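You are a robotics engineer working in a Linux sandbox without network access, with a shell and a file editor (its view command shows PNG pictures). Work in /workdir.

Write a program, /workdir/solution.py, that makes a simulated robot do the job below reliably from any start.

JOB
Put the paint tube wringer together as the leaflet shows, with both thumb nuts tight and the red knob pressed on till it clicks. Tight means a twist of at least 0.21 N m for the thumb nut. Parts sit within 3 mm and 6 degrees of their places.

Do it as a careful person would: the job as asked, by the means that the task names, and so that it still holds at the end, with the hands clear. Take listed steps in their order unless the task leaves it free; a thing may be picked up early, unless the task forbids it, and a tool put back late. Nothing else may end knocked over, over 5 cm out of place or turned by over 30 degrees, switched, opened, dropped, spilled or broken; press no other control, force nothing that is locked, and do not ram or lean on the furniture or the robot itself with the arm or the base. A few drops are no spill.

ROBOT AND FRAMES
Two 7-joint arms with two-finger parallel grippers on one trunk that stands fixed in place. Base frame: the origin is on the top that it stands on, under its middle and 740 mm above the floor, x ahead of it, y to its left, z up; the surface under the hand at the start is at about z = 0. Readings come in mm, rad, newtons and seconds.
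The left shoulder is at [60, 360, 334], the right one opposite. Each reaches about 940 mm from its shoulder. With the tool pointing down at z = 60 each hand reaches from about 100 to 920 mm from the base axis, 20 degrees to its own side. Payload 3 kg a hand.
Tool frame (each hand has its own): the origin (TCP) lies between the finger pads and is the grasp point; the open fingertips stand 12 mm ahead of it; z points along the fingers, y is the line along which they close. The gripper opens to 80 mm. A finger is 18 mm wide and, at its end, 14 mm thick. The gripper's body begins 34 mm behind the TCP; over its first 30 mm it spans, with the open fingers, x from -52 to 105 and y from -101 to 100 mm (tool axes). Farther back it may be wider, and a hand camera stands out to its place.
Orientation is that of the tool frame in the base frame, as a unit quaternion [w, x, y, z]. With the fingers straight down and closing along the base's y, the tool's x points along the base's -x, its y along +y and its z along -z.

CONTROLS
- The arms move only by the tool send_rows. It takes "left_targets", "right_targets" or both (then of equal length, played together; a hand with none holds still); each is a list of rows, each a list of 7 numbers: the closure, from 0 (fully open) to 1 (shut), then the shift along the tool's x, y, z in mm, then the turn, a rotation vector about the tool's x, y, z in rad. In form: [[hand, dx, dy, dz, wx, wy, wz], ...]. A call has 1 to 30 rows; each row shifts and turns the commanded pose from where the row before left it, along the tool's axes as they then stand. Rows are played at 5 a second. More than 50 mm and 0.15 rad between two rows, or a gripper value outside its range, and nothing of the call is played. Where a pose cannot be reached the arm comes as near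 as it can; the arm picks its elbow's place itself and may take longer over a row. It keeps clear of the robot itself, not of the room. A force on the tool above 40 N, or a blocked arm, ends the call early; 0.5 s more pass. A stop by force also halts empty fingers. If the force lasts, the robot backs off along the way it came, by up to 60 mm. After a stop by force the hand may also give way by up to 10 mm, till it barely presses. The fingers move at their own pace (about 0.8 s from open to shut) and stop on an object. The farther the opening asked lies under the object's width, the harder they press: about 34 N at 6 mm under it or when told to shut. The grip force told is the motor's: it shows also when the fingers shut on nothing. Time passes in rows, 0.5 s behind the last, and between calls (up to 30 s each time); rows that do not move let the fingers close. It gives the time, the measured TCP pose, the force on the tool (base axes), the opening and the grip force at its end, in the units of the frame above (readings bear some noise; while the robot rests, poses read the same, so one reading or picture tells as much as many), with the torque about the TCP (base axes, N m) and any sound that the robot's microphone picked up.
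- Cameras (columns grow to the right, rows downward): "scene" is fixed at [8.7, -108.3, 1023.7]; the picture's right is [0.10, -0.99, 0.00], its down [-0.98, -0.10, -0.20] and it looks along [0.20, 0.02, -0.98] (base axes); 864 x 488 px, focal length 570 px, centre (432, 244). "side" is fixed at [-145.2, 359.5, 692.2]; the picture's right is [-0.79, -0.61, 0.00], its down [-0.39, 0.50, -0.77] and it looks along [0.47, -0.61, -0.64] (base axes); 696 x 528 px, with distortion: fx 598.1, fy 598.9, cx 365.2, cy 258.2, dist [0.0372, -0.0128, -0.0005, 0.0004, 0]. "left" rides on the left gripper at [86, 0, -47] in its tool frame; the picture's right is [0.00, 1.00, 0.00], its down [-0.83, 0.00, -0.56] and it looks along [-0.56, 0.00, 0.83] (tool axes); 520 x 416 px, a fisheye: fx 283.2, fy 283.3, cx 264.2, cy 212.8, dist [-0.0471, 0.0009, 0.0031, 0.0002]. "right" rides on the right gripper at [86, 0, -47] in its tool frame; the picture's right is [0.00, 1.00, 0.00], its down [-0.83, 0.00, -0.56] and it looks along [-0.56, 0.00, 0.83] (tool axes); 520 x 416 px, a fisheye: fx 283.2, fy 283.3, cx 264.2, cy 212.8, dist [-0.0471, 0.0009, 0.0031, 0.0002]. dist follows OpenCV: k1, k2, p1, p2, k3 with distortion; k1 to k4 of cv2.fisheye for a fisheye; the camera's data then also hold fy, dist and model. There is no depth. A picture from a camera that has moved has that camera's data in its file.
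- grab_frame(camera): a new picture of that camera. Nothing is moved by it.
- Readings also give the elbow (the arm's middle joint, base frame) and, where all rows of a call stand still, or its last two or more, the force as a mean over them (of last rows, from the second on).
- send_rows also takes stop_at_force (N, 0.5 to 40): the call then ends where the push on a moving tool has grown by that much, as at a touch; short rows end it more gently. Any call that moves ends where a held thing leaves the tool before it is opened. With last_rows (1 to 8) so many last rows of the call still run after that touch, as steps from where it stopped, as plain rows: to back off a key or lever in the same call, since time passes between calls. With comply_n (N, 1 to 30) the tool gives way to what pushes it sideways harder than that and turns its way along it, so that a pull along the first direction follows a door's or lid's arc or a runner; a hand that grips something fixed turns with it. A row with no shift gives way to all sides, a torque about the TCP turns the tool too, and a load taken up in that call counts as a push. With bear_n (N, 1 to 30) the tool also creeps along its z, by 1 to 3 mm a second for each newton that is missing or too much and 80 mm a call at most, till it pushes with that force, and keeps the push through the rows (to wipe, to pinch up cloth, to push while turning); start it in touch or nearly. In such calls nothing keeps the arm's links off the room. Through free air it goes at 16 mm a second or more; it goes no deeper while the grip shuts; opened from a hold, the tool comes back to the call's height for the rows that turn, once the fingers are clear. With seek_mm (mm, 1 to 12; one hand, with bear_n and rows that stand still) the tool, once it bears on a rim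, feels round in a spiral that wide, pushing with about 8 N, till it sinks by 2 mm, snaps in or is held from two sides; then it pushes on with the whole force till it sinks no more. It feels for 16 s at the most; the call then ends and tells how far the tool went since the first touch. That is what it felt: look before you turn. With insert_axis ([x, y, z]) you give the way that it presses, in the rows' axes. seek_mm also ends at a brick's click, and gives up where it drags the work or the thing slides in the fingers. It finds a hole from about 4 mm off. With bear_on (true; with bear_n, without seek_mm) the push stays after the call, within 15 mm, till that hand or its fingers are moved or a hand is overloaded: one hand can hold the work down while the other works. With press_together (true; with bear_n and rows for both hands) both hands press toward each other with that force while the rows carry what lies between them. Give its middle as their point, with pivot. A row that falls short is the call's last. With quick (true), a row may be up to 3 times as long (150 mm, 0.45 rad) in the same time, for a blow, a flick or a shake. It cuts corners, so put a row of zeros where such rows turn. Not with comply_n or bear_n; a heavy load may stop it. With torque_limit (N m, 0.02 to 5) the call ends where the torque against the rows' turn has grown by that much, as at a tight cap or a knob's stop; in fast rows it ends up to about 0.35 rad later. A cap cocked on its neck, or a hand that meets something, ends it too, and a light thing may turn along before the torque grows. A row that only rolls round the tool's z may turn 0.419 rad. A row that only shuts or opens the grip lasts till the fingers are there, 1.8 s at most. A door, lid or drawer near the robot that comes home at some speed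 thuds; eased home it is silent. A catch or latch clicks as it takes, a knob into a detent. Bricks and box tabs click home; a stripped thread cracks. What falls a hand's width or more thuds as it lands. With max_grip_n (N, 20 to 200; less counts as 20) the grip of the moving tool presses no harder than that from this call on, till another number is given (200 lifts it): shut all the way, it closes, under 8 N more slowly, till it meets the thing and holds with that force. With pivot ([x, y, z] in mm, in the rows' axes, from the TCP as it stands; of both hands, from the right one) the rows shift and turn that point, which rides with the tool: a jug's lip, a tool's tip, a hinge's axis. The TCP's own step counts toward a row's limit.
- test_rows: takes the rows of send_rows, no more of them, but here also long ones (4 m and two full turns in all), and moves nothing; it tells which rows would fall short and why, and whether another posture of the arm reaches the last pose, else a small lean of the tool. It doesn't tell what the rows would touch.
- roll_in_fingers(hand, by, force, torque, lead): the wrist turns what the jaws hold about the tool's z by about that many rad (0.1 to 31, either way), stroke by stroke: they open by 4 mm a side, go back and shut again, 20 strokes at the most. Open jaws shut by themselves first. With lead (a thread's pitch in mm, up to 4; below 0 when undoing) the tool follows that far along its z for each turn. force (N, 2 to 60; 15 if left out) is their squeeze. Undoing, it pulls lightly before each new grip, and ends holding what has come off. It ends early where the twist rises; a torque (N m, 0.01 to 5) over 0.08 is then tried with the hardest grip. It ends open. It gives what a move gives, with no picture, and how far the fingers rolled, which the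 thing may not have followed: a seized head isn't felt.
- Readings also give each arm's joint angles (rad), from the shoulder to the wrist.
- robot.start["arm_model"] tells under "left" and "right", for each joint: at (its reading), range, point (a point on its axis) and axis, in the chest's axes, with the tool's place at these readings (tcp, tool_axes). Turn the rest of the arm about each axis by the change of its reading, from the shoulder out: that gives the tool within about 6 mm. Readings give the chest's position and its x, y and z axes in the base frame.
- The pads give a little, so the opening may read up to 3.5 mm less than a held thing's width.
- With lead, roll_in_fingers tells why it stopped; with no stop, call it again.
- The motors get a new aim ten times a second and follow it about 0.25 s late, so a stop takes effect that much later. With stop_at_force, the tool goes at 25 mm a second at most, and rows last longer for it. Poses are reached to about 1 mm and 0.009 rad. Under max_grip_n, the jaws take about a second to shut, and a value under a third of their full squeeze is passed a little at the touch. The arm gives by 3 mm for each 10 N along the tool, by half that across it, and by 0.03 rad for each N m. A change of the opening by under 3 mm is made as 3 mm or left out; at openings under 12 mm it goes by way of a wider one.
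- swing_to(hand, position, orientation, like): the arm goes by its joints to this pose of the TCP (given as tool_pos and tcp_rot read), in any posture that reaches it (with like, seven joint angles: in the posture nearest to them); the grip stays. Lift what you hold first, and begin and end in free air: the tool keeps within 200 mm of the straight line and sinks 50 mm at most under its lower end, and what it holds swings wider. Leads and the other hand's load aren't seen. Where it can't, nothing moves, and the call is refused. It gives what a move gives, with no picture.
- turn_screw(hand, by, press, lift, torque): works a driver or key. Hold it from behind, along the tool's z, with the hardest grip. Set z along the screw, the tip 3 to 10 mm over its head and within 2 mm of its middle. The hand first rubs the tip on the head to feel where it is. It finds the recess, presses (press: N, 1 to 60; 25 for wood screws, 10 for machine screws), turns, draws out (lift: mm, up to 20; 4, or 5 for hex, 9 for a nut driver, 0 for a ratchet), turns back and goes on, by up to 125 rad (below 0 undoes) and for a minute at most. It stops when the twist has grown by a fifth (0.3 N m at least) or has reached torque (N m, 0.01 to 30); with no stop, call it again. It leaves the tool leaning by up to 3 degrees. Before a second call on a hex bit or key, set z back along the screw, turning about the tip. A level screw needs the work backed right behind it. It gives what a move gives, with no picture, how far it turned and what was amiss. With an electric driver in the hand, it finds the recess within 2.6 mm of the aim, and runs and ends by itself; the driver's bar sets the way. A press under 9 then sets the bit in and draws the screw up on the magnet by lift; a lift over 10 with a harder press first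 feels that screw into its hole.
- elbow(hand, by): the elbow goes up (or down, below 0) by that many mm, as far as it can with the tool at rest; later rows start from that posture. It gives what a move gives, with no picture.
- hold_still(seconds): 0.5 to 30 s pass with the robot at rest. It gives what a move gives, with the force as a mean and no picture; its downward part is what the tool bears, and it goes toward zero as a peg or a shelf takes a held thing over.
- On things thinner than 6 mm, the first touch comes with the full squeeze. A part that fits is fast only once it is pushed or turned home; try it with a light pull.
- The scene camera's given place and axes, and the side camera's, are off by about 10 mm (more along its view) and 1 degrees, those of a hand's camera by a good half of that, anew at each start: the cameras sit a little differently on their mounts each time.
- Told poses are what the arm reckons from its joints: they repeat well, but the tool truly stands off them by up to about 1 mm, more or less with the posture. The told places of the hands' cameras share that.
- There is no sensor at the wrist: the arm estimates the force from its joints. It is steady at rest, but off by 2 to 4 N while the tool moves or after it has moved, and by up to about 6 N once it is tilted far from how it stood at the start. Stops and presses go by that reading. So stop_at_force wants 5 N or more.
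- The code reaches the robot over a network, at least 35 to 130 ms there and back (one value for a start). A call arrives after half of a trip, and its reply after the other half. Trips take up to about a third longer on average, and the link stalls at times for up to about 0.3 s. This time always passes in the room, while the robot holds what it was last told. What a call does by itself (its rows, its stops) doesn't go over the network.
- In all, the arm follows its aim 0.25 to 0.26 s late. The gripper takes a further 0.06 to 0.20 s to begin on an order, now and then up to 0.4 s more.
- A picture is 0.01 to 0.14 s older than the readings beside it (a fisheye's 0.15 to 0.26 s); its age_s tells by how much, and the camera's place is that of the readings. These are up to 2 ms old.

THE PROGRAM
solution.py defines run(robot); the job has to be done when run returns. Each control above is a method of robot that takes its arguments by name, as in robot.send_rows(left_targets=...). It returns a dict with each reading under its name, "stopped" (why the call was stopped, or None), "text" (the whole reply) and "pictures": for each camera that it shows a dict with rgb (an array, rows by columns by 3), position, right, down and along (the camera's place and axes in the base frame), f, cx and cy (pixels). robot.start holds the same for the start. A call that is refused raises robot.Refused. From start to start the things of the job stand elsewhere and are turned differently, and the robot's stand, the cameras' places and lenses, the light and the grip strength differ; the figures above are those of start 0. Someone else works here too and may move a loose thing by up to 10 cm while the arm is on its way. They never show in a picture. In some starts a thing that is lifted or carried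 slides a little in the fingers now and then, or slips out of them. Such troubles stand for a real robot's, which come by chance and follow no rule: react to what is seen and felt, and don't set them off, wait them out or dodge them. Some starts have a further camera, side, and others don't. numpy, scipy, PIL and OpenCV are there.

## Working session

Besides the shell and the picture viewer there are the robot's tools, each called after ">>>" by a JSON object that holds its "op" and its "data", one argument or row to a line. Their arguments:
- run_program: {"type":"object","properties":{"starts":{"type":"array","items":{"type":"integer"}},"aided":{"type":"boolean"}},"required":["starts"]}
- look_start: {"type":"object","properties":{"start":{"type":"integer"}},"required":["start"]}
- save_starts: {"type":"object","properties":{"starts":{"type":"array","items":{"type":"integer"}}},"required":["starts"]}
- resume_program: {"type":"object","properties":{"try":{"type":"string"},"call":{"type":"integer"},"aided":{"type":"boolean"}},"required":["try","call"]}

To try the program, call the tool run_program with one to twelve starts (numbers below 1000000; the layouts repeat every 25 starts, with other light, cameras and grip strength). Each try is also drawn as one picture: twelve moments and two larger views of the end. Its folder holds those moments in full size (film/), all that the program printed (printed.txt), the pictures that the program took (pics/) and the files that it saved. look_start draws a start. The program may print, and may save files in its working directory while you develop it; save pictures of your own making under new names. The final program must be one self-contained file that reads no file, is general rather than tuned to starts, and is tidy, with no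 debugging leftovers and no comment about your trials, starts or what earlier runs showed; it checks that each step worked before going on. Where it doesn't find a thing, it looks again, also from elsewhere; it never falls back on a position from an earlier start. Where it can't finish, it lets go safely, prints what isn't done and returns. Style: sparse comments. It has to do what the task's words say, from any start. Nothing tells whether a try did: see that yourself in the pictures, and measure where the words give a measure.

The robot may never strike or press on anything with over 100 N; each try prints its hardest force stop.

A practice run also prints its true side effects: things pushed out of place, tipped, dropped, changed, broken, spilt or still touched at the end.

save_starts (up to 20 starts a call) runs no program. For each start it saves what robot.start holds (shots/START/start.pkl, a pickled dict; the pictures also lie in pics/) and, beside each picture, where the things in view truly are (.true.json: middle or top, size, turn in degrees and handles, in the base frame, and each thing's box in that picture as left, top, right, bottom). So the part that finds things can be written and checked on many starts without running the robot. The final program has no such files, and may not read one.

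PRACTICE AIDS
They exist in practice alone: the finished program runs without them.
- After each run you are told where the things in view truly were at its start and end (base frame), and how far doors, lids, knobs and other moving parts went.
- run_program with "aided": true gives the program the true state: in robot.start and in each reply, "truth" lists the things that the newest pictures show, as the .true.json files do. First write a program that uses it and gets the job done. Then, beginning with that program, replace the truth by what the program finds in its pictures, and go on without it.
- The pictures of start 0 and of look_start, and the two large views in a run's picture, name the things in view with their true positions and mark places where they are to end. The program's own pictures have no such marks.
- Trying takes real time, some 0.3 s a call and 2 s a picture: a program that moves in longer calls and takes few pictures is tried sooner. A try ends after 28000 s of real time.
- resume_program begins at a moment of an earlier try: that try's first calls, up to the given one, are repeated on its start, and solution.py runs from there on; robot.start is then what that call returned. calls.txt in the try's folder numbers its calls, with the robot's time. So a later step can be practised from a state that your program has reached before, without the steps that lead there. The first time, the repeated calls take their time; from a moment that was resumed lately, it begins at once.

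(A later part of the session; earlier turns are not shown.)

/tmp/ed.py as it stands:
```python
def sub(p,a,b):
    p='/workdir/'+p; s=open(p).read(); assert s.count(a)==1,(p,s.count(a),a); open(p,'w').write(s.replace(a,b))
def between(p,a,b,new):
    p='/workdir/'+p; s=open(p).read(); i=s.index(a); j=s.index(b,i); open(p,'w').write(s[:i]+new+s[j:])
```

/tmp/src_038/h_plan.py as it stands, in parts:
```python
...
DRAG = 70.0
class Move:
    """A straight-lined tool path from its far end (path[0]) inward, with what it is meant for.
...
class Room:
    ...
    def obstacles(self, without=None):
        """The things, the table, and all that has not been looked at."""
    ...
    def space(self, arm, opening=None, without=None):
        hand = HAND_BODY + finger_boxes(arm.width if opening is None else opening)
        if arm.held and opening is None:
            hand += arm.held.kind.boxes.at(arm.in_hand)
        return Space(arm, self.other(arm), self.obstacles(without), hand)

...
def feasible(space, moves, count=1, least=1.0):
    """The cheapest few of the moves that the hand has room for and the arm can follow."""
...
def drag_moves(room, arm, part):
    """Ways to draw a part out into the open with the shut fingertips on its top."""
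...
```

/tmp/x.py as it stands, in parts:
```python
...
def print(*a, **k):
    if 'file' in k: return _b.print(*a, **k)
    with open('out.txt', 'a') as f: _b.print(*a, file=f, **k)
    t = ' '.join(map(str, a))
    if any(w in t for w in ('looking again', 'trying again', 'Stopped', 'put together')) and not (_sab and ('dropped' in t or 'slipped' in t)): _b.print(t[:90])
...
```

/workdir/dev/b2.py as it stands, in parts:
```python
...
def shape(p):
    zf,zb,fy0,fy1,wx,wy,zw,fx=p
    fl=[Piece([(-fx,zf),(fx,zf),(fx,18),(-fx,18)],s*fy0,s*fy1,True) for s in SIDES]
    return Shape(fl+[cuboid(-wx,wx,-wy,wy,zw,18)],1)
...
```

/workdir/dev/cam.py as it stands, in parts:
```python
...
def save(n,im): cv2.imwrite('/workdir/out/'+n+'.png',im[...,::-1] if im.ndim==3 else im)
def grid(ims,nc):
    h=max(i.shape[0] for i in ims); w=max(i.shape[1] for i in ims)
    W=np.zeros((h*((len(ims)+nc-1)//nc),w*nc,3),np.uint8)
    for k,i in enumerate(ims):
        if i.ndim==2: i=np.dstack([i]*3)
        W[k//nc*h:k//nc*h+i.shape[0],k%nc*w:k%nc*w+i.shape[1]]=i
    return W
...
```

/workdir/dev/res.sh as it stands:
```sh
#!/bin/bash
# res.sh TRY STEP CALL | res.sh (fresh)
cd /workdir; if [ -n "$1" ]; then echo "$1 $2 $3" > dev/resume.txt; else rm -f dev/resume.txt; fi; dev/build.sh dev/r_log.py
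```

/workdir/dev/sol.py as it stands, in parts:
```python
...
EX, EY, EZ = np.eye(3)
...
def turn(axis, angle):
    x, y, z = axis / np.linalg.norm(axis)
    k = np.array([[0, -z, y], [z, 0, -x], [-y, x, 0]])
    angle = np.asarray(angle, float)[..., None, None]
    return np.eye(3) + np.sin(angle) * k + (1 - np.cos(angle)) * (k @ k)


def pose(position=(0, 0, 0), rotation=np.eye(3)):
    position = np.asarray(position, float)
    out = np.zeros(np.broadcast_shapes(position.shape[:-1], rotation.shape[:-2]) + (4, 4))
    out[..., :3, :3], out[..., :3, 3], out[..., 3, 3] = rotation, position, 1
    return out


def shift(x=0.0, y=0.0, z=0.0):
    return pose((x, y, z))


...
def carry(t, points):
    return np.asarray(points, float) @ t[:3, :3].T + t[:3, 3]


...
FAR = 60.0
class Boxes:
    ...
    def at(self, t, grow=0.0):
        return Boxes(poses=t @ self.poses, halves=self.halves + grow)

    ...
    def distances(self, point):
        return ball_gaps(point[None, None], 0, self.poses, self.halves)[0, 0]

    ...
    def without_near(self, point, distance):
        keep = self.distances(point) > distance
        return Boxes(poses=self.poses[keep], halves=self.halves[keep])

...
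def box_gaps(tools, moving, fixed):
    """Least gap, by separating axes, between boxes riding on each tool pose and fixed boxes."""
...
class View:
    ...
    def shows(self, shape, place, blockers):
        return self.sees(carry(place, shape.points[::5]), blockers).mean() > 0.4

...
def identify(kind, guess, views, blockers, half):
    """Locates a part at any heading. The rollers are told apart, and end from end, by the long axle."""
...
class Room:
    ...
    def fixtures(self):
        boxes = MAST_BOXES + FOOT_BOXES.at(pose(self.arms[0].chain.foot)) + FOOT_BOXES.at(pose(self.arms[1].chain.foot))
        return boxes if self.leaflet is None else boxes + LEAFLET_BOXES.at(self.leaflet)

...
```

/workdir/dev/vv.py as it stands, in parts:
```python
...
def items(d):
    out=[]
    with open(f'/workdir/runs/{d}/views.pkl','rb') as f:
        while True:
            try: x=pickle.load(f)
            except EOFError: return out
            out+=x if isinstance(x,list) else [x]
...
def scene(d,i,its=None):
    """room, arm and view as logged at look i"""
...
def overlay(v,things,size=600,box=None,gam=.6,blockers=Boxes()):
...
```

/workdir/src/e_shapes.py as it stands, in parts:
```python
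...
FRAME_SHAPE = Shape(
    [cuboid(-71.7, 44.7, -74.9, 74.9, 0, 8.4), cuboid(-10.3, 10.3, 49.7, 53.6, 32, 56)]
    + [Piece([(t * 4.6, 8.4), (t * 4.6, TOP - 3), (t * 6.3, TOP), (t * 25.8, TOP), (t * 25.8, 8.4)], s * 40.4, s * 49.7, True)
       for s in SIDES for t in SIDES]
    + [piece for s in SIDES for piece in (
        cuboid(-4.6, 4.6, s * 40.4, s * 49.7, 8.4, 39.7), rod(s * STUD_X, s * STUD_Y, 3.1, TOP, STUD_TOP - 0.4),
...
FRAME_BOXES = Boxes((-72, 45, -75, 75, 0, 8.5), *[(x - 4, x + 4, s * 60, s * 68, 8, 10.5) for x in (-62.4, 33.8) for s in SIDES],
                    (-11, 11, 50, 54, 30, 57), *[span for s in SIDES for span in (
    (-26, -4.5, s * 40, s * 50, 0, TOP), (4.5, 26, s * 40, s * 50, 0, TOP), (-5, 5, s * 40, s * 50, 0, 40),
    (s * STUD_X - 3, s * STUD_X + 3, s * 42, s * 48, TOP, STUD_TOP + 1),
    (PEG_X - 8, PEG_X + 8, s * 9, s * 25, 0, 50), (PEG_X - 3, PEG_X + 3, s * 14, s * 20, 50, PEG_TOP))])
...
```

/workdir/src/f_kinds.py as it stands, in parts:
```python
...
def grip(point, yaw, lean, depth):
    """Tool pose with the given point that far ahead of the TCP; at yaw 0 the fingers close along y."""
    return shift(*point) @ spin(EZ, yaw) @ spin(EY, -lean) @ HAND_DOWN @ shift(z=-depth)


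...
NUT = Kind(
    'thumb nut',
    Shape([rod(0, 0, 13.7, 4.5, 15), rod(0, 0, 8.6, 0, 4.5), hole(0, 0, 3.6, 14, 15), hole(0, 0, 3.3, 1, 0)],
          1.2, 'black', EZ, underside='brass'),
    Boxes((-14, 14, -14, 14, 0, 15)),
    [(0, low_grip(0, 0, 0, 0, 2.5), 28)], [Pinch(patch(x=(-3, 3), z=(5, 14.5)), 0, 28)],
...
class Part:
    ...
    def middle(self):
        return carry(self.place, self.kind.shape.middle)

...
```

View /workdir/out/a.png

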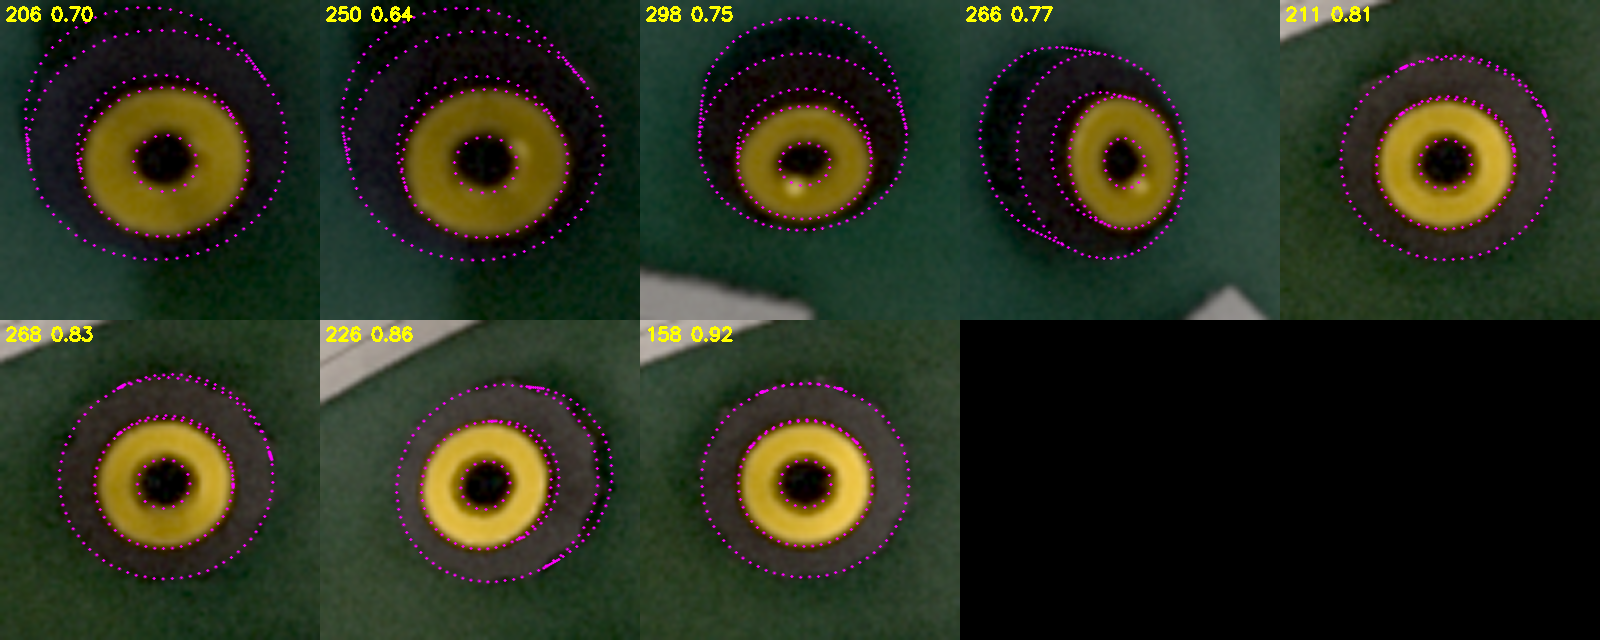

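```bash
cd /workdir/dev; cat > n4.py <<'E'
from vv import *
import sys,glob
np.set_printoptions(suppress=True,linewidth=200)
for d in sys.argv[1:]:
    its=items(d); seen={}
    for i,it in enumerate(its):
        for t in it[2] or []:
            if 'nut' in t['name'] and t['centre'][2]<20 and it[3]=='right':
                dist=np.linalg.norm(np.array(it[0]['position'])-t['centre'])
                if 125<dist<200: seen.setdefault((*t['centre'],t['tilt']),[]).append(i)
    for k,I in seen.items():
        room,A,v=scene(d,I[-1],its); views=[]
        for i in I[:8]:
            r,a,v=scene(d,i,its); v.arm=A
            if v.shows(NUT.shape,shift(*k[:2]),FRAME_BOXES.at(room.frame)): views.append(v)
        if views: print(d,k,len(views),[round(float(identify(NUT,shift(*(k[:3]-carry(rest,NUT.shape.middle))[:2])@rest,views[:3],room.fixtures()+FRAME_BOXES.at(room.frame),13)[1]),2) for _,rest in NUT.rests])
E
python3 n4.py 038_start2 038_start17 038_start12 038_start14 035_start3 035_start8 034_start4 034_start15
```

```text
038_start2 (370.0, -285.0, 8.0, 0) 1 [0.64, 0.52, 0.49]
038_start2 (257.0, -341.0, 8.0, 0) 6 [0.8, 0.58, 0.59]
038_start2 (408.0, -252.0, 8.0, 180) 8 [0.34, 0.46, 0.73]
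038_start2 (414.0, -220.0, 8.0, 180) 7 [0.39, 0.51, 0.78]
038_start2 (375.0, -421.0, 8.0, 0) 2 [0.71, 0.61, 0.47]
038_start2 (403.0, -104.0, 8.0, 180) 8 [0.42, 0.54, 0.78]
038_start17 (171.0, -464.0, 8.0, 0) 2 [0.89, 0.68, 0.66]
038_start17 (169.0, -596.0, 8.0, 0) 8 [0.87, 0.68, 0.66]
038_start17 (460.0, -417.0, 8.0, 180) 8 [0.36, 0.48, 0.75]
038_start17 (300.0, -543.0, 8.0, 0) 1 [0.85, 0.67, 0.63]
038_start12 (215.0, -648.0, 8.0, 0) 8 [0.83, 0.75, 0.67]
038_start12 (252.0, -806.0, 8.0, 0) 5 [0.78, 0.55, 0.6]
038_start12 (283.0, -649.0, 8.0, 0) 4 [0.84, 0.51, 0.51]
038_start12 (223.0, -632.0, 8.0, 0) 4 [0.82, 0.57, 0.52]
038_start14 (309.0, -584.0, 8.0, 0) 1 [0.78, 0.61, 0.54]
038_start14 (303.0, -506.0, 8.0, 0) 5 [0.83, 0.55, 0.5]
038_start14 (297.0, -498.0, 8.0, 0) 4 [0.8, 0.48, 0.46]
035_start3 (362.0, -671.0, 8.0, 0) 1 [0.85, 0.62, 0.65]
035_start3 (454.0, -533.0, 8.0, 0) 7 [0.86, 0.56, 0.53]
035_start8 (142.0, -223.0, 8.0, 0) 4 [0.77, 0.52, 0.5]
035_start8 (199.0, -648.0, 8.0, 0) 1 [0.73, 0.65, 0.63]
035_start8 (374.0, -22.0, 8.0, 0) 1 [0.79, 0.66, 0.61]
034_start4 (219.0, -699.0, 8.0, 0) 1 [0.81, 0.68, 0.66]
034_start4 (82.0, -634.0, 8.0, 0) 1 [0.81, 0.67, 0.57]
034_start15 (408.0, -472.0, 8.0, 0) 5 [0.81, 0.66, 0.61]
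034_start15 (253.0, -765.0, 8.0, 0) 1 [0.78, 0.61, 0.58]
```

```bash
cd /workdir; cat > /tmp/e1.py <<'E'
import sys,re; sys.path.insert(0,'/tmp')
from ed import *
between('src/h_plan.py','def drag_moves','    return feasible(room.space(arm, 0, part), moves, 3)','''def drag_moves(room, arm, part):
    """Ways to draw a part out into the open with the shut fingertips on its top."""
    kind, things, moves = part.kind, room.obstacles(part).without_near(part.middle * [1, 1, 0] - 10 * EZ, 1), []
    top = np.r_[part.middle[:2], carry(part.place, kind.shape.corners)[:, 2].max()]
    for way in turn(EZ, np.radians(np.arange(0, 360, 20))) @ EX:
        gaps = box_gaps(pose(np.outer(np.linspace(0, DRAG, 6), way)) @ part.place, kind.boxes, things)
        headroom = min(things.distances(top + DRAG * way + 50 * EZ).min(), 120)
        if gaps.min() > min(gaps[0], 0) - 1:
            for yaw, lean in product(range(0, 360, 30), (0, 15, -15, 30, -30)):
                tool = grip(top - 4 * way, yaw, lean, 12)
                moves.append(Move((FAR - gaps[1:].mean()) / 3 + (120 - headroom) / 5 + abs(lean) / 15,
                                  [shift(z=35) @ tool, tool, pose(DRAG * way) @ tool], arm.q, arm=arm, part=part))
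''')
E
python3 /tmp/e1.py; dev/res.sh; cat dev/sabotage.txt
```

```text
{i:['swing'] for i in range(9)}
```

>>> {"op": "run_program", "data": {
  "starts": [2,17,5,9,16,23],
  "aided": true
}}

```text
start 2: the program ran to its end; ended at 1565 s after 866 calls; force stops 0; side effects: none; picture: runs/039_start2/film.png
truly, at the start (base frame, mm): long axle roller middle [147.0, -140.0, 24.0], turned -4.0 degrees; short axle roller middle [92.0, -127.0, 24.0], turned -4.0 degrees; brass pressure block middle [300.0, -120.0, 9.0], turned -53.0 degrees; brass pressure block middle [300.0, -489.0, 9.0], turned -82.0 degrees; bridge plate middle [375.0, -446.0, 4.0], turned -103.0 degrees; tube guide middle [377.0, -605.0, 8.0], turned -170.0 degrees; thumb nut middle [370.0, -285.0, 8.0], turned -160.0 degrees; thumb nut middle [257.0, -341.0, 8.0], turned -86.0 degrees; red hand knob middle [342.0, -42.0, 29.0], turned 91.0 degrees; wringer leaflet middle [546.0, -292.0, 133.0], turned -85.0 degrees; wheel chock middle [342.0, -29.0, 12.0], turned -89.0 degrees
truly, at the end (base frame, mm): long axle roller middle [311.0, -259.0, 44.0], turned 0.0 degrees; short axle roller middle [289.0, -236.0, 53.0], turned -9.0 degrees; brass pressure block middle [300.0, -120.0, 9.0], turned -53.0 degrees; brass pressure block middle [300.0, -489.0, 9.0], turned -82.0 degrees; bridge plate middle [375.0, -446.0, 4.0], turned -103.0 degrees; tube guide middle [377.0, -605.0, 8.0], turned -170.0 degrees; thumb nut middle [234.0, 7.0, 8.0], turned -159.0 degrees; thumb nut middle [257.0, -341.0, 8.0], turned -86.0 degrees; red hand knob middle [342.0, -42.0, 29.0], turned 91.0 degrees; pink mold half middle [306.0, 508.0, 13.0], turned -87.0 degrees;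 pressure plate middle [399.0, 455.0, 5.0], turned -92.0 degrees
no short roller is in sight; looking again
no short roller is in sight; looking again
no short roller is in sight; looking again
Stopped, since the short roller was not found. Not done: short roller, brass block, brass

start 17: the program ran to its end; ended at 2837 s after 1339 calls; force stops 0; side effects: none; picture: runs/039_start17/film.png
truly, at the start (base frame, mm): long axle roller middle [206.0, -178.0, 24.0], turned -29.0 degrees; short axle roller middle [161.0, -143.0, 24.0], turned -29.0 degrees; brass pressure block middle [266.0, -592.0, 9.0], turned -161.0 degrees; brass pressure block middle [228.0, -268.0, 9.0], turned 7.0 degrees; bridge plate middle [386.0, -579.0, 4.0], turned -95.0 degrees; tube guide middle [396.0, -432.0, 8.0], turned -122.0 degrees; thumb nut middle [169.0, -596.0, 8.0], turned 57.0 degrees; thumb nut middle [171.0, -464.0, 8.0], turned -62.0 degrees; red hand knob middle [399.0, -220.0, 29.0], turned 128.0 degrees; wringer leaflet middle [581.0, -421.0, 133.0], turned -81.0 degrees; wheel chock middle [391.0, -210.0, 12.0], turned -52.0 degrees
truly, at the end (base frame, mm): long axle roller middle [310.0, -359.0, 44.0], turned 180.0 degrees; short axle roller middle [311.0, -350.0, 68.0], turned 0.0 degrees; brass pressure block middle [311.0, -395.0, 81.0], turned 90.0 degrees; brass pressure block middle [311.0, -305.0, 81.0], turned -90.0 degrees; bridge plate middle [310.0, -349.0, 95.0], turned -90.0 degrees; tube guide middle [268.0, -350.0, 58.0], turned -90.0 degrees; thumb nut middle [293.0, -395.0, 106.0], turned -175.0 degrees; thumb nut middle [327.0, -305.0, 106.0], turned -96.0 degrees; red hand knob middle [310.0, -416.0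, 44.0], turned 180.0 degrees; pink mold half middle [306.0, 408.0, 13.0], turned -87.0 degrees
the brass block had to be drawn into the open; looking again
the brass block may not lie as it was put down; looking again
the right hand met something on its way; trying again
The wringer is put together.

start 5: the program ran to its end; ended at 2269 s after 1054 calls; force stops 0; side effects: none; picture: runs/039_start5/film.png
truly, at the start (base frame, mm): long axle roller middle [167.0, -148.0, 24.0], turned 1.0 degrees; short axle roller middle [111.0, -139.0, 24.0], turned 1.0 degrees; brass pressure block middle [289.0, -156.0, 9.0], turned 51.0 degrees; brass pressure block middle [305.0, -661.0, 9.0], turned 64.0 degrees; bridge plate middle [249.0, -398.0, 4.0], turned -66.0 degrees; tube guide middle [213.0, -538.0, 8.0], turned 113.0 degrees; thumb nut middle [358.0, -339.0, 8.0], turned 123.0 degrees; thumb nut middle [330.0, -539.0, 8.0], turned 169.0 degrees; red hand knob middle [341.0, -25.0, 29.0], turned 63.0 degrees; wheel chock middle [346.0, -13.0, 12.0], turned -117.0 degrees; wringer leaflet middle [557.0, -312.0, 133.0], turned -94.0 degrees
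truly, at the end (base frame, mm): long axle roller middle [310.0, -259.0, 44.0], turned 0.0 degrees; short axle roller middle [310.0, -250.0, 68.0], turned -180.0 degrees; brass pressure block middle [310.0, -205.0, 81.0], turned 90.0 degrees; brass pressure block middle [293.0, -275.0, 19.0], turned 174.0 degrees; bridge plate middle [249.0, -398.0, 4.0], turned -66.0 degrees; tube guide middle [213.0, -538.0, 8.0], turned 113.0 degrees; thumb nut middle [372.0, -392.0, 8.0], turned 103.0 degrees; thumb nut middle [330.0, -539.0, 8.0], turned 169.0 degrees; red hand knob middle [341.0, -25.0, 29.0], turned 63.0 degrees; pink mold half middle [306.0, 508.0, 13.0], turned -87.0 degrees; mold board middle [310.0, 680.0, 45.0], turned -90.0 degrees; blue mold half middle [216.0, 508.0, 10.0], turned -87.0 degrees; pressure plate middle [399.0, 455.0, 5.0], turned -92.0 degrees; wooden wedge middle [255.0, 428.0, 8.0], turned -87.0 degrees
the short roller is not where it was; looking again
the short roller is not where it was; looking again
no brass block is in sight; looking again
no hand can get at the brass block; looking again
no hand can get at the brass block; looking again
no hand can get at the brass block; looking again
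no hand can get at the brass block; looking again
no hand can get at the brass block; looking again
no hand can get at the brass block; looking again
no hand can get at the brass block; looking again
no hand can get at the brass block; looking again
no hand can get at the brass block; looking again
no hand can get at the brass block; looking again
no hand can get at the brass block; looking again
no hand can get at the brass block; looking again
no hand can get at the brass block; looking again
no hand can get at the brass block; looking again
no hand can get at the brass block; looking again
no hand can get at the brass block; looking again
no hand can get at the brass block; looking again
no hand can get at the brass block; looking again
Stopped, since the brass block could not be mounted. Not done: brass block, bridge plate,

start 9: the program ran to its end; ended at 3176 s after 1576 calls; force stops 0; side effects: none; picture: runs/039_start9/film.png
truly, at the start (base frame, mm): long axle roller middle [196.0, -128.0, 24.0], turned 22.0 degrees; short axle roller middle [141.0, -141.0, 24.0], turned 22.0 degrees; brass pressure block middle [174.0, -261.0, 9.0], turned -116.0 degrees; brass pressure block middle [387.0, -635.0, 9.0], turned 130.0 degrees; bridge plate middle [335.0, -523.0, 4.0], turned -115.0 degrees; tube guide middle [301.0, -713.0, 8.0], turned 63.0 degrees; thumb nut middle [254.0, -520.0, 8.0], turned -11.0 degrees; thumb nut middle [213.0, -395.0, 8.0], turned 62.0 degrees; red hand knob middle [406.0, -157.0, 29.0], turned 76.0 degrees; wringer leaflet middle [574.0, -347.0, 133.0], turned -87.0 degrees; wheel chock middle [409.0, -145.0, 12.0], turned -104.0 degrees
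truly, at the end (base frame, mm): long axle roller middle [310.0, -359.0, 44.0], turned 0.0 degrees; short axle roller middle [310.0, -350.0, 67.0], turned 0.0 degrees; brass pressure block middle [310.0, -305.0, 81.0], turned -90.0 degrees; brass pressure block middle [310.0, -395.0, 81.0], turned 90.0 degrees; bridge plate middle [310.0, -350.0, 95.0], turned 90.0 degrees; tube guide middle [267.0, -350.0, 58.0], turned -90.0 degrees; thumb nut middle [327.0, -305.0, 106.0], turned -49.0 degrees; thumb nut middle [293.0, -395.0, 106.0], turned 130.0 degrees; red hand knob middle [311.0, -416.0, 44.0], turned 1.0 degrees; mold board middle [310.0, 580.0, 45.0], turned -90.0 degrees; pink mold half middle [306.0, 408.0, 13.0], turned -87.0 degrees
the brass block may not lie as it was put down; looking again
something lies under the brass block; looking again
the brass block may not lie as it was put down; looking again
the thumb nut may not lie as it was put down; looking again
the thumb nut may not lie as it was put down; looking again
the thumb nut may not lie as it was put down; looking again
the thumb nut may not lie as it was put down; looking again
the right arm was stopped: stopped (right hand): the held thing left the tool; the command
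the right arm was stopped: stopped (right hand): the held thing left the tool; the command
the red knob may not lie as it was put down; looking again
The wringer is put together.

start 16: the program ran to its end; ended at 1468 s after 833 calls; force stops 0; side effects: none; picture: runs/039_start16/film.png
truly, at the start (base frame, mm): long axle roller middle [266.0, -135.0, 24.0], turned -11.0 degrees; short axle roller middle [213.0, -115.0, 24.0], turned -11.0 degrees; brass pressure block middle [289.0, -443.0, 9.0], turned -7.0 degrees; brass pressure block middle [292.0, -253.0, 9.0], turned -139.0 degrees; bridge plate middle [290.0, -591.0, 4.0], turned -78.0 degrees; tube guide middle [406.0, -278.0, 8.0], turned -114.0 degrees; thumb nut middle [380.0, -483.0, 8.0], turned 132.0 degrees; thumb nut middle [169.0, -439.0, 8.0], turned 116.0 degrees; red hand knob middle [363.0, -141.0, 29.0], turned 120.0 degrees; wringer leaflet middle [584.0, -254.0, 133.0], turned -96.0 degrees; wheel chock middle [356.0, -129.0, 12.0], turned -60.0 degrees; roller cradle middle [241.0, -121.0, 14.0], turned -101.0 degrees
truly, at the end (base frame, mm): long axle roller middle [310.0, -360.0, 44.0], turned 0.0 degrees; short axle roller middle [310.0, -350.0, 67.0], turned -180.0 degrees; brass pressure block middle [138.0, -336.0, 9.0], turned 105.0 degrees; brass pressure block middle [310.0, -304.0, 81.0], turned -90.0 degrees; bridge plate middle [290.0, -591.0, 4.0], turned -78.0 degrees; tube guide middle [350.0, 2.0, 8.0], turned -150.0 degrees; thumb nut middle [380.0, -483.0, 8.0], turned 132.0 degrees; thumb nut middle [200.0, -623.0, 8.0], turned 176.0 degrees; red hand knob middle [363.0, -141.0, 29.0], turned 120.0 degrees; mold board middle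 [310.0, 580.0, 45.0], turned -90.0 degrees; green funnel middle [390.0, 767.0, 27.0], turned -90.0 degrees; pink mold half middle [306.0, 408.0, 13.0], turned -87.0 degrees
something lies under the tube guide; looking again
no hand can get at the brass block; looking again
no hand can get at the brass block; looking again
no hand can get at the brass block; looking again
no hand can get at the brass block; looking again
no hand can get at the brass block; looking again
no hand can get at the brass block; looking again
no hand can get at the brass block; looking again
no hand can get at the brass block; looking again
no hand can get at the brass block; looking again
no hand can get at the brass block; looking again
no hand can get at the brass block; looking again
no hand can get at the brass block; looking again
no hand can get at the brass block; looking again
no hand can get at the brass block; looking again
no hand can get at the brass block; looking again
no hand can get at the brass block; looking again
no hand can get at the brass block; looking again
Stopped, since the brass block could not be mounted. Not done: brass block, bridge plate,

start 23: the program ran to its end; ended at 2568 s after 1212 calls; force stops 0; side effects: none; picture: runs/039_start23/film.png
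truly, at the start (base frame, mm): long axle roller middle [242.0, -111.0, 24.0], turned 13.0 degrees; short axle roller middle [185.0, -114.0, 24.0], turned 13.0 degrees; brass pressure block middle [253.0, -659.0, 9.0], turned 178.0 degrees; brass pressure block middle [208.0, -534.0, 9.0], turned 160.0 degrees; bridge plate middle [351.0, -525.0, 4.0], turned -121.0 degrees; tube guide middle [255.0, -778.0, 8.0], turned -76.0 degrees; thumb nut middle [334.0, -646.0, 8.0], turned 33.0 degrees; thumb nut middle [184.0, -485.0, 8.0], turned 57.0 degrees; red hand knob middle [341.0, -156.0, 29.0], turned 97.0 degrees; wringer leaflet middle [583.0, -302.0, 133.0], turned -93.0 degrees; wheel chock middle [339.0, -143.0, 12.0], turned -83.0 degrees
truly, at the end (base frame, mm): long axle roller middle [310.0, -359.0, 44.0], turned 0.0 degrees; short axle roller middle [311.0, -350.0, 68.0], turned -1.0 degrees; brass pressure block middle [311.0, -395.0, 81.0], turned 90.0 degrees; brass pressure block middle [311.0, -305.0, 81.0], turned -90.0 degrees; bridge plate middle [310.0, -349.0, 95.0], turned -90.0 degrees; tube guide middle [268.0, -350.0, 58.0], turned 90.0 degrees; thumb nut middle [293.0, -395.0, 106.0], turned 96.0 degrees; thumb nut middle [327.0, -305.0, 106.0], turned 150.0 degrees; red hand knob middle [311.0, -416.0, 44.0], turned -180.0 degrees; mold board middle [310.0, 580.0, 45.0], turned -90.0 degrees; pink mold half middle [306.0, 408.0, 13.0], turned -87.0 degrees
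the brass block may not lie as it was put down; looking again
the thumb nut may not lie as it was put down; looking again
the red knob may not lie as it was put down; looking again
the red knob may not lie as it was put down; looking again
The wringer is put together.
```

```bash
cd /workdir; sed -n '/step 2/,$p' runs/039_start16/out.txt | head -50 | cut -c1-200; echo; sed -n '/step 3/,$p' runs/039_start5/out.txt | head -30 | cut -c1-200; echo;  sed -n '/step 1/,$p' runs/039_start2/out.txt | head -24 | cut -c1-200
```

```text
[step 2 call 244 cpu 112] #36 brass block right direct 8.1 at 432.6
  above: 0.81 [ 2.53 -1.68  0.07 -0.   -0.   -0.01]
#37   down: 0.84 [-1.28 -0.01  1.97 -0.   -0.    0.  ]
[dropped on purpose at [ 302. -356.  150.] ] dropped; trying again
the brass block slipped out of the fingers; looking again
[recover call 268] #38   seated: 0.00 1 [ 0.8 -1.2 -2.7] 7.0
#39 #40 #41   seated: 0.00 4 [ 0.4 -2.2 -6.3] 6.3
#42 #43 #44 brass block [(0.82, 129.0, -339.0), (0.7, 140.0, -336.0), (0.7, 136.0, -336.0)]
#45 #46 #47   examined [0.58, 0.7, 0.64, 0.63, 0.58, 0.55]
#48 brass block right direct 10.0 at 570.8
  above: 0.93 [ 1.49 -0.14  0.08 -0.    0.   -0.02]
#49   down: 0.94 [-1.44  0.17  1.6  -0.   -0.    0.01]
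#50   in hand: 0.95/0.96 [-0.3  0.5  0.2] [ 0.  -0.9 -0. ]  frame: 0.67 [-0.1  0.4  1.9]
#51   in hand: 0.98/0.98 [-1.   0.7  0.5] [-0.2 -2.5 -0.8]  frame: 0.68 [-0.4 -0.   1.9]
  in: False [1.2 0.6 0.7] [ 3.5 -1.2 -0.3]
#52   seated: 0.87 1 [0.2 0.4 0.2] 1.1
[step 3 call 358 cpu 146] #53 tube guide right shift 12.7 at 630.5
  above: 0.91 [0.31 0.44 0.24 0.   0.   0.  ]
#54   down: 0.83 [ 1.   -0.1   1.71  0.    0.   -0.  ]
< thud @379> [dropped on purpose at [ 384. -254.  153.] ] dropped; looking again
[recover call 382] #55 #56 #57 tube guide [(0.88, 389.0, -250.0), (0.68, -46.0, -257.0), (0.68, 389.0, -249.0)]
#58 #59 #60   examined [0.78, 0.31, 0.29, 0.62]
#61 thumb nut right shift 14.9 at 744.0
  above: 0.72 [-0.12 -1.33  0.03 -0.    0.   -0.  ]
#62   down: 0.64 [-1.14 -0.05  1.56 -0.    0.    0.  ]
#63   in hand: 0.91/0.91 [-0.6  0.6 -0.4] [ 0.3 -0.6 -0.1]  put down [ 0.4 -0.6  1.4] [ 200. -623.    0.]
#64   lies: 0.81 [ 1.43  0.51  0.04 -0.    0.   -0.  ]
#65 tube guide right shift 15.1 at 797.7
  above: 0.90 [-0.34 -0.07  0.17  0.    0.    0.  ]
#66   down: 0.85 [ 0.34 -0.15  1.36 -0.   -0.    0.  ]
#67   in hand: 0.92/0.93 [-0.   0.4 -0.2] [ 0.3  0.1 -0.2]  put down [-0.2  0.   7.4] [ 225. -123.    0.]
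something lies under the tube guide; looking again
[recover call 469] #68   in hand: 0.91/0.91 [ 0.1  0.4 -0.3] [-0.1  0.5 -0.3]  put down [-0.8  0.5  1.4] [350.   2.   0.]
#69   lies: 0.95 [-1.5  -0.56  0.29 -0.    0.    0.  ]
#70 #71 #72 no hand can get at the brass block; looking again
[recover call 495] #73 #74 #75 no hand can get at the brass block; looking again
[recover call 516] #76 #77 #78 no hand can get at the brass block; looking again
[recover call 537] #79 #80 #81 no hand can get at the brass block; looking again
[recover call 558] #82 #83 #84 no hand can get at the brass block; looking again
[recover call 579] #85 #86 #87 no hand can get at the brass block; looking again
[recover call 600] #88 #89 #90 no hand can get at the brass block; looking again
[recover call 621] #91 #92 #93 no hand can get at the brass block; looking again
[recover call 642] #94 #95 #96 no hand can get at the brass block; looking again
[recover call 663] #97 #98 #99 no hand can get at the brass block; looking again
[recover call 684] #100 #101 #102 no hand can get at the brass block; looking again
[recover call 705] #103 #104 #105 no hand can get at the brass block; looking again
[recover call 726] #106 #107 #108 no hand can get at the brass block; looking again
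[recover call 747] #109 #110 #111 no hand can get at the brass block; looking again
[recover call 768] #112 #113 #114 no hand can get at the brass block; looking again
[recover call 789] #115 #116 #117 no hand can get at the brass block; looking again

[step 3 call 606 cpu 407] no brass block is in sight; looking again
[recover call 606] #108 #109 #110 brass block [(0.59, 129.0, -183.0), (0.58, 80.0, -162.0), (0.58, 46.0, -171.0)]
#111 #112 #113   examined [0.37, 0.43, 0.45, 0.39, 0.39, 0.38]
#114 #115 #116   examined [0.35, 0.34, 0.31, 0.36, 0.4, 0.33]
#117 #118 #119   examined [0.4, 0.42, 0.41, 0.36, 0.39, 0.4]
#120 #121 #122 #123 #124 #125 brass block [(0.67, 304.0, -279.0), (0.65, 290.0, -275.0), (0.63, 294.0, -279.0)]
#126 #127 #128   examined [0.5, 0.0, 0.0, 0.56, 0.0, 0.44, 0.52, 0.62, 0.71, 0.42, 0.56, 0.5]
#129 thumb nut right shift 13.0 at 1435.0
  above: 0.81 [-0.02 -0.13 -0.01  0.   -0.   -0.  ]
#130   down: 0.41 [ 0.06 -0.23  0.82 -0.    0.   -0.  ]
[dropped on purpose at [ 370. -399.   73.] ] dropped; looking again
[recover call 726] #131 #132 #133 thumb nut [(0.92, 372.0, -393.0), (0.71, 372.0, -393.0), (0.59, 385.0, -393.0)]
#134 #135 #136   examined [0.81, 0.51, 0.42]
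no hand can get at the brass block; looking again
[recover call 762] #137 #138 #139 no hand can get at the brass block; looking again
[recover call 779] #140 #141 #142 no hand can get at the brass block; looking again
[recover call 796] #143 #144 #145 no hand can get at the brass block; looking again
[recover call 813] #146 #147 #148 no hand can get at the brass block; looking again
[recover call 830] #149 #150 #151 no hand can get at the brass block; looking again
[recover call 847] #152 #153 #154 no hand can get at the brass block; looking again
[recover call 864] #155 #156 #157 no hand can get at the brass block; looking again
[recover call 881] #158 #159 #160 no hand can get at the brass block; looking again
[recover call 898] #161 #162 #163 no hand can get at the brass block; looking again
[recover call 915] #164 #165 #166 no hand can get at the brass block; looking again
[recover call 932] #167 #168 #169 no hand can get at the brass block; looking again
[recover call 949] #170 #171 #172 no hand can get at the brass block; looking again
[recover call 966] #173 #174 #175 no hand can get at the brass block; looking again
[recover call 983] #176 #177 #178 no hand can get at the brass block; looking again
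[recover call 1000] #179 #180 #181 no hand can get at the brass block; looking again
[recover call 1017] #182 #183 #184 no hand can get at the brass block; looking again

[step 1 call 223 cpu 128] #38 short roller right direct 5.8 at 418.4
  above: 0.77 [-0.2  -0.61 -0.02 -0.    0.    0.01]
#39   down: 0.78 [ 0.14  0.28  1.54  0.   -0.   -0.  ]
[dropped on purpose at [ 295. -241.  197.] ] dropped; trying again
the short roller slipped out of the fingers; looking again
[recover call 249] #40   seated: 0.71 1 [-0.5  1.8 -7.6] 4.6
#41 #42 #43   seated: 0.62 4 [-0.1  1.3 -4.7] 9.6
#44 #45 #46 short roller [(0.59, 364.0, -599.0), (0.47, 464.0, -462.0), (0.42, 441.0, -149.0)]
#47 #48 #49   examined [0.31, 0.26]
  [no way] True   [no way] True   [no way] True   [no way] True   [no way] True #50 #51 #52   examined [0.12, 0.07]
  [no way] True #53 #54 #55 #56 #57 #58 short roller [(0.48, 50.0, -433.0), (0.4, -57.0, -423.0), (0.38, 365.0, -593.0)]
#59 #60 #61   examined [0.0, 0.0]
#62 #63 #64   examined [0.24, 0.2]
#65 #66   [no way] True   [no way] True #67   examined [0.0, 0.0]
#68 #69 #70 #71 #72 #73 short roller [(0.51, 385.0, -617.0), (0.5, 379.0, -589.0), (0.43, 47.0, -287.0)]
#74 #75 #76   examined [0.23, 0.17, 0.2, 0.23]
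no short roller is in sight; looking again
[recover call 409] #77   seated: 0.59 1 [-0.2 -0.5 -3.3] 8.1
#78 #79 #80   seated: 0.47 4 [-0.1  0.9 -2.5] 8.7
#81 #82 #83 short roller [(0.42, 30.0, -68.0), (0.39, 145.0, -357.0), (0.38, 616.0, -870.0)]
#84 #85 #86   examined [0.13, 0.04]
#87 #88 #89   examined [0.23, 0.25]
#90 #91 #92   examined [0.19, 0.1]
#93 #94 #95 #96 #97 #98 short roller [(0.57, 83.0, -412.0), (0.49, 381.0, -589.0), (0.48, 477.0, -473.0)]
```

```bash
cd /workdir/dev; cat > m1.py <<'E'
from vv import *
ims=[]
for d,I in (('039_start16',(45,46,47)),('039_start5',(126,127,128)),('039_start2',(40,41,42))):
    its=items(d)
    for i in I:
        room,A,v=scene(d,i,its); r2,_,_=scene(d,i+3,its)
        th=[(FRAME_SHAPE,room.frame)]+[(p.kind.shape,p.place) for p in r2.parts if not p.mounted]
        im=overlay(v,th[1:],520,(0,0,520,416)); cv2.putText(im,str(i),(5,25),0,.8,(255,255,0),2); ims.append(im)
    print(d,[(t['name'],t['centre'],t['yaw'],t['tilt']) for t in its[I[1]][2] if t['tilt']>3])
cam.save('a',cam.grid(ims,3))
E
python3 m1.py
```

```text
039_start16 [('long axle roller', [310.0, -360.0, 44.0], 0.0, 90), ('short axle roller', [310.0, -350.0, 67.0], -180.0, 90), ('brass pressure block', [138.0, -336.0, 9.0], 104.0, 90), ('red hand knob', [363.0, -141.0, 29.0], 120.0, 90)]
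039_start5 [('long axle roller', [310.0, -259.0, 44.0], 0.0, 90), ('short axle roller', [310.0, -250.0, 68.0], -180.0, 90), ('brass pressure block', [293.0, -275.0, 19.0], 174.0, 90), ('red hand knob', [341.0, -25.0, 29.0], 63.0, 90)]
039_start2 [('long axle roller', [311.0, -259.0, 44.0], 0.0, 90), ('short axle roller', [289.0, -236.0, 53.0], -9.0, 147), ('red hand knob', [342.0, -42.0, 29.0], 91.0, 90)]
```

View /workdir/out/a.png

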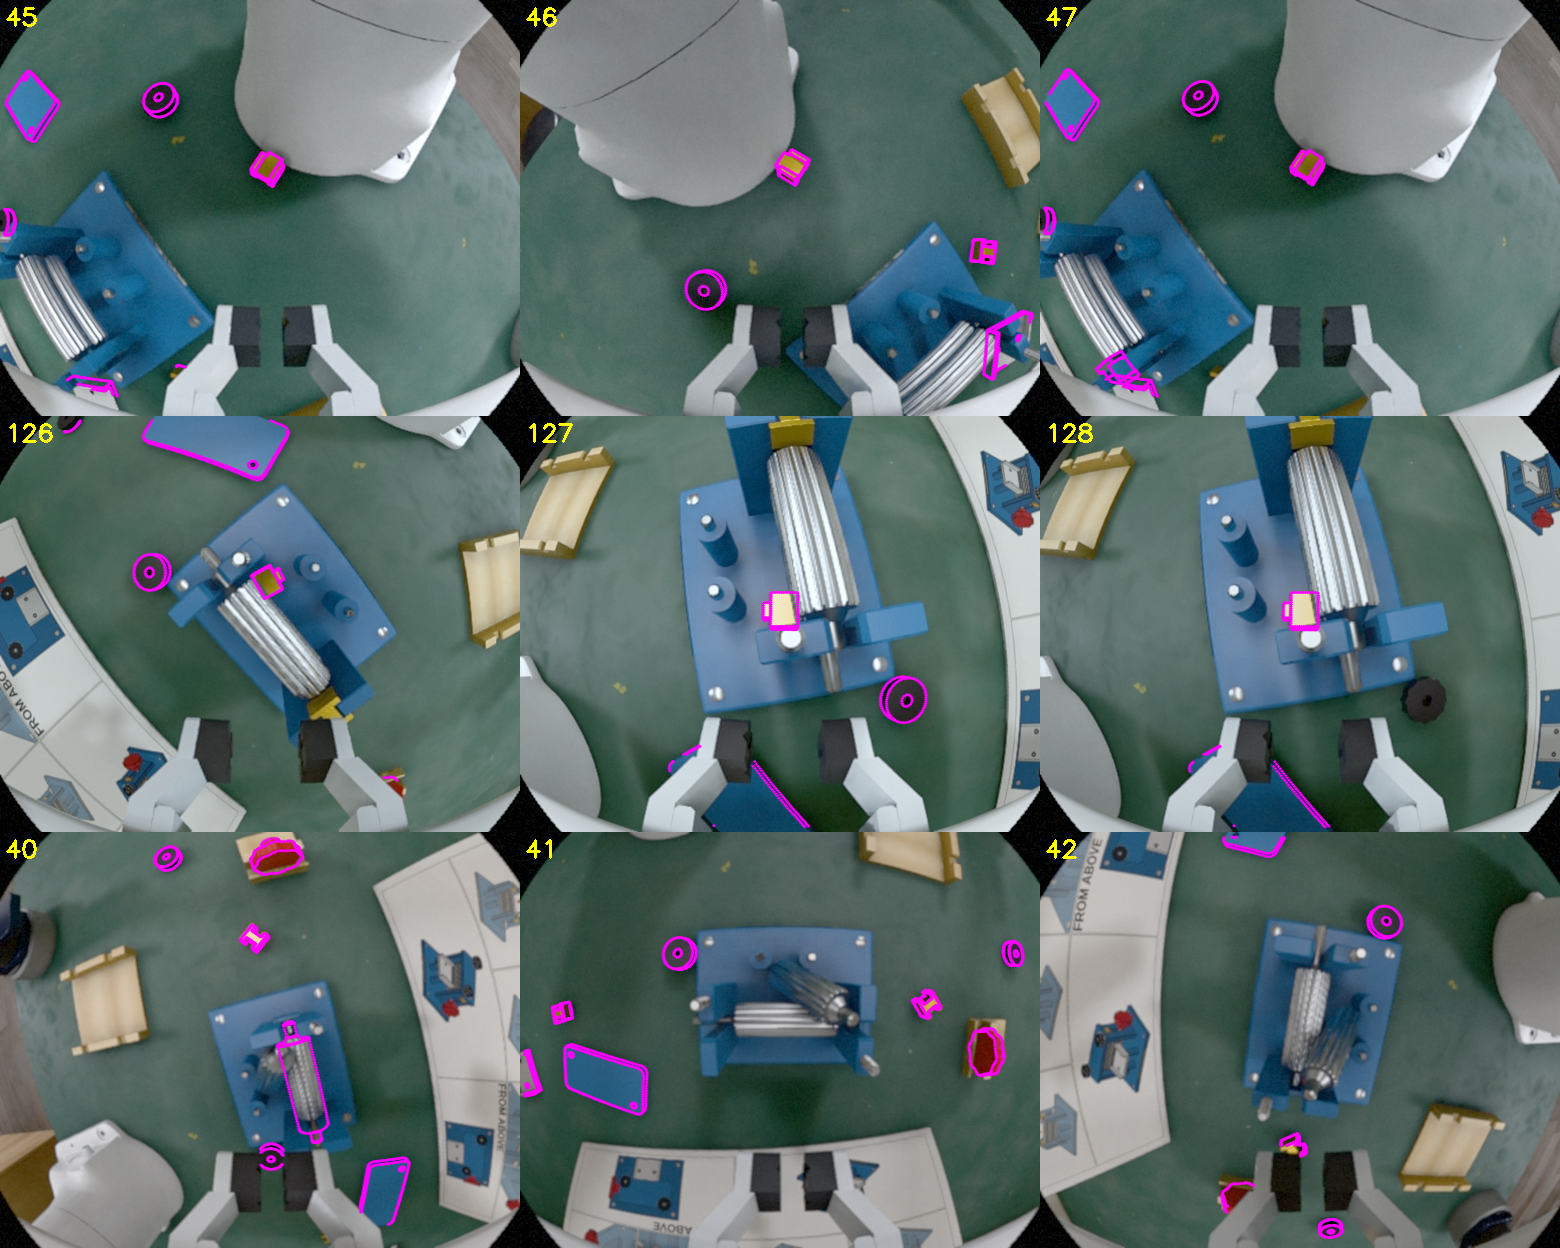

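```bash
cd /workdir; for d in runs/0[0-3]*_start*; do [ -f $d/log.txt ] || continue; if grep -q "on purpose" $d/out.txt $d/printed.txt 2>/dev/null; then s=SAB; else s=nat; fi; grep -B1 "held thing left" $d/log.txt | grep -v '^--' | paste - - | while read l; do echo "$s $(basename $d) $(echo "$l" | cut -d' ' -f1-2) $(echo "$l" | grep -o 'tool_pos: [^|]*' | head -1) $(echo "$l" | grep -o 'clock: [^|]*')"; done; done; ls -d runs/0*_start* | wc -l; for d in runs/0[0-3]*_start*; do [ -f $d/out.txt ] && ! grep -q "on purpose" $d/out.txt && echo -n "$(basename $d):$(grep -c slipped $d/out.txt) "; done
```

```text
nat 016_start2 171 swing_to tool_pos: [312.8, 571.8, 419.9]  clock: 212.7 
nat 028_start12 174 swing_to tool_pos: [301.0, -526.6, 200.2]  clock: 288.9 
nat 029_start12 148 send_rows tool_pos: [158.0, -611.2, 53.8]  clock: 253.1 
nat 030_start10 243 swing_to tool_pos: [364.8, -342.8, 149.8]  clock: 357.0 
nat 030_start10 293 send_rows tool_pos: [380.6, -362.7, 60.3]  clock: 471.5 
nat 030_start9 68 swing_to tool_pos: [227.5, -411.0, 94.0]  clock: 133.4 
nat 030_start9 223 swing_to tool_pos: [383.1, -607.3, 197.4]  clock: 369.9 
nat 032_start14 69 swing_to tool_pos: [202.6, -209.0, 147.5]  clock: 130.9 
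nat 032_start21 358 swing_to tool_pos: [217.9, -634.9, 70.5]  clock: 560.9 
nat 032_start4 293 swing_to tool_pos: [249.6, -554.7, 143.2]  clock: 436.4 
nat 032_start4 345 send_rows tool_pos: [310.6, -352.3, 129.5]  clock: 565.9 
nat 034_start21 528 swing_to tool_pos: [310.6, -594.3, 102.0]  clock: 1175.2 
nat 034_start4 264 swing_to tool_pos: [268.7, -492.9, 149.8]  clock: 389.2 
SAB 035_start3 254 swing_to tool_pos: [420.8, -412.8, 97.5]  clock: 384.8 
SAB 035_start5 656 send_rows tool_pos: [293.8, -294.8, 132.1]  clock: 1224.5 
SAB 035_start5 720 swing_to tool_pos: [293.6, -295.6, 141.0]  clock: 1302.2 
SAB 035_start5 780 send_rows tool_pos: [293.5, -294.9, 149.8]  clock: 1376.5 
SAB 035_start5 841 swing_to tool_pos: [293.0, -294.2, 140.5]  clock: 1451.7 
SAB 035_start5 898 send_rows tool_pos: [294.1, -294.9, 148.9]  clock: 1522.9 
SAB 035_start5 959 swing_to tool_pos: [290.9, -295.1, 138.4]  clock: 1598.5 
SAB 035_start5 1023 swing_to tool_pos: [292.7, -295.7, 142.0]  clock: 1675.5 
SAB 035_start5 1083 swing_to tool_pos: [294.9, -294.7, 138.6]  clock: 1753.3 
SAB 035_start5 1144 swing_to tool_pos: [293.5, -296.0, 143.2]  clock: 1831.0 
SAB 035_start5 1211 swing_to tool_pos: [292.0, -295.3, 143.1]  clock: 1912.0 
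SAB 035_start5 1268 swing_to tool_pos: [293.4, -294.7, 140.4]  clock: 1987.8 
SAB 035_start5 1329 send_rows tool_pos: [293.2, -293.7, 143.1]  clock: 2064.2 
SAB 035_start5 1383 swing_to tool_pos: [291.0, -295.9, 141.2]  clock: 2133.3 
SAB 035_start5 1448 swing_to tool_pos: [293.8, -295.9, 144.1]  clock: 2213.7 
SAB 035_start5 1510 send_rows tool_pos: [293.1, -295.0, 142.9]  clock: 2292.4 
SAB 035_start5 1568 send_rows tool_pos: [292.4, -294.4, 143.8]  clock: 2362.0 
SAB 035_start5 1623 send_rows tool_pos: [293.0, -294.4, 143.1]  clock: 2429.5 
SAB 035_start5 1686 swing_to tool_pos: [293.4, -295.7, 138.9]  clock: 2505.3 
SAB 035_start5 1745 send_rows tool_pos: [293.3, -294.1, 143.3]  clock: 2579.4 
SAB 036_start14 621 send_rows tool_pos: [324.0, -110.2, 85.0]  clock: 1114.7 
SAB 036_start14 889 send_rows tool_pos: [351.0, 77.6, 47.5]  clock: 1583.3 
SAB 038_start12 417 swing_to tool_pos: [136.2, -625.8, 99.0]  clock: 735.1 
SAB 038_start14 443 send_rows tool_pos: [413.6, 76.3, 41.3]  clock: 754.5 
SAB 038_start14 498 send_rows tool_pos: [393.6, 76.1, 87.8]  clock: 855.2 
SAB 038_start14 652 send_rows tool_pos: [394.1, -439.0, 84.5]  clock: 1137.2 
SAB 038_start14 1081 swing_to tool_pos: [370.3, -436.8, 98.8]  clock: 2303.7 
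SAB 038_start14 1425 swing_to tool_pos: [322.9, -364.3, 58.2]  clock: 2960.7 
SAB 038_start14 1478 send_rows tool_pos: [376.8, -319.8, 52.2]  clock: 3089.9 
SAB 039_start9 291 send_rows tool_pos: [388.4, -632.2, 65.2]  clock: 480.3 
SAB 039_start9 327 send_rows tool_pos: [387.8, -632.4, 50.9]  clock: 557.2 
SAB 039_start9 612 send_rows tool_pos: [299.7, -57.8, 28.8]  clock: 1101.6 
SAB 039_start9 1307 swing_to tool_pos: [451.5, -609.8, 124.8]  clock: 2668.1 
SAB 039_start9 1357 swing_to tool_pos: [465.5, -613.0, 126.1]  clock: 2765.4 
91
028_start0:0 028_start12:1 029_start1:0 029_start11:0 029_start12:1 030_start10:2 030_start11:0 030_start7:0 030_start9:1 031_start10:0 031_start11:0 031_start13:0 031_start16:0 031_start18:0 031_start21:0 031_start6:0 031_start9:0 032_start14:0 032_start16:0 032_start2:0 032_start21:0 032_start3:0 032_start4:3 032_start5:0 032_start8:0 033_start21:0 034_start15:0 034_start17:0 034_start19:0 034_start20:0 034_start21:1 034_start22:0 034_start23:0 034_start24:0 034_start4:1 034_start8:0 037_start3:0 
```

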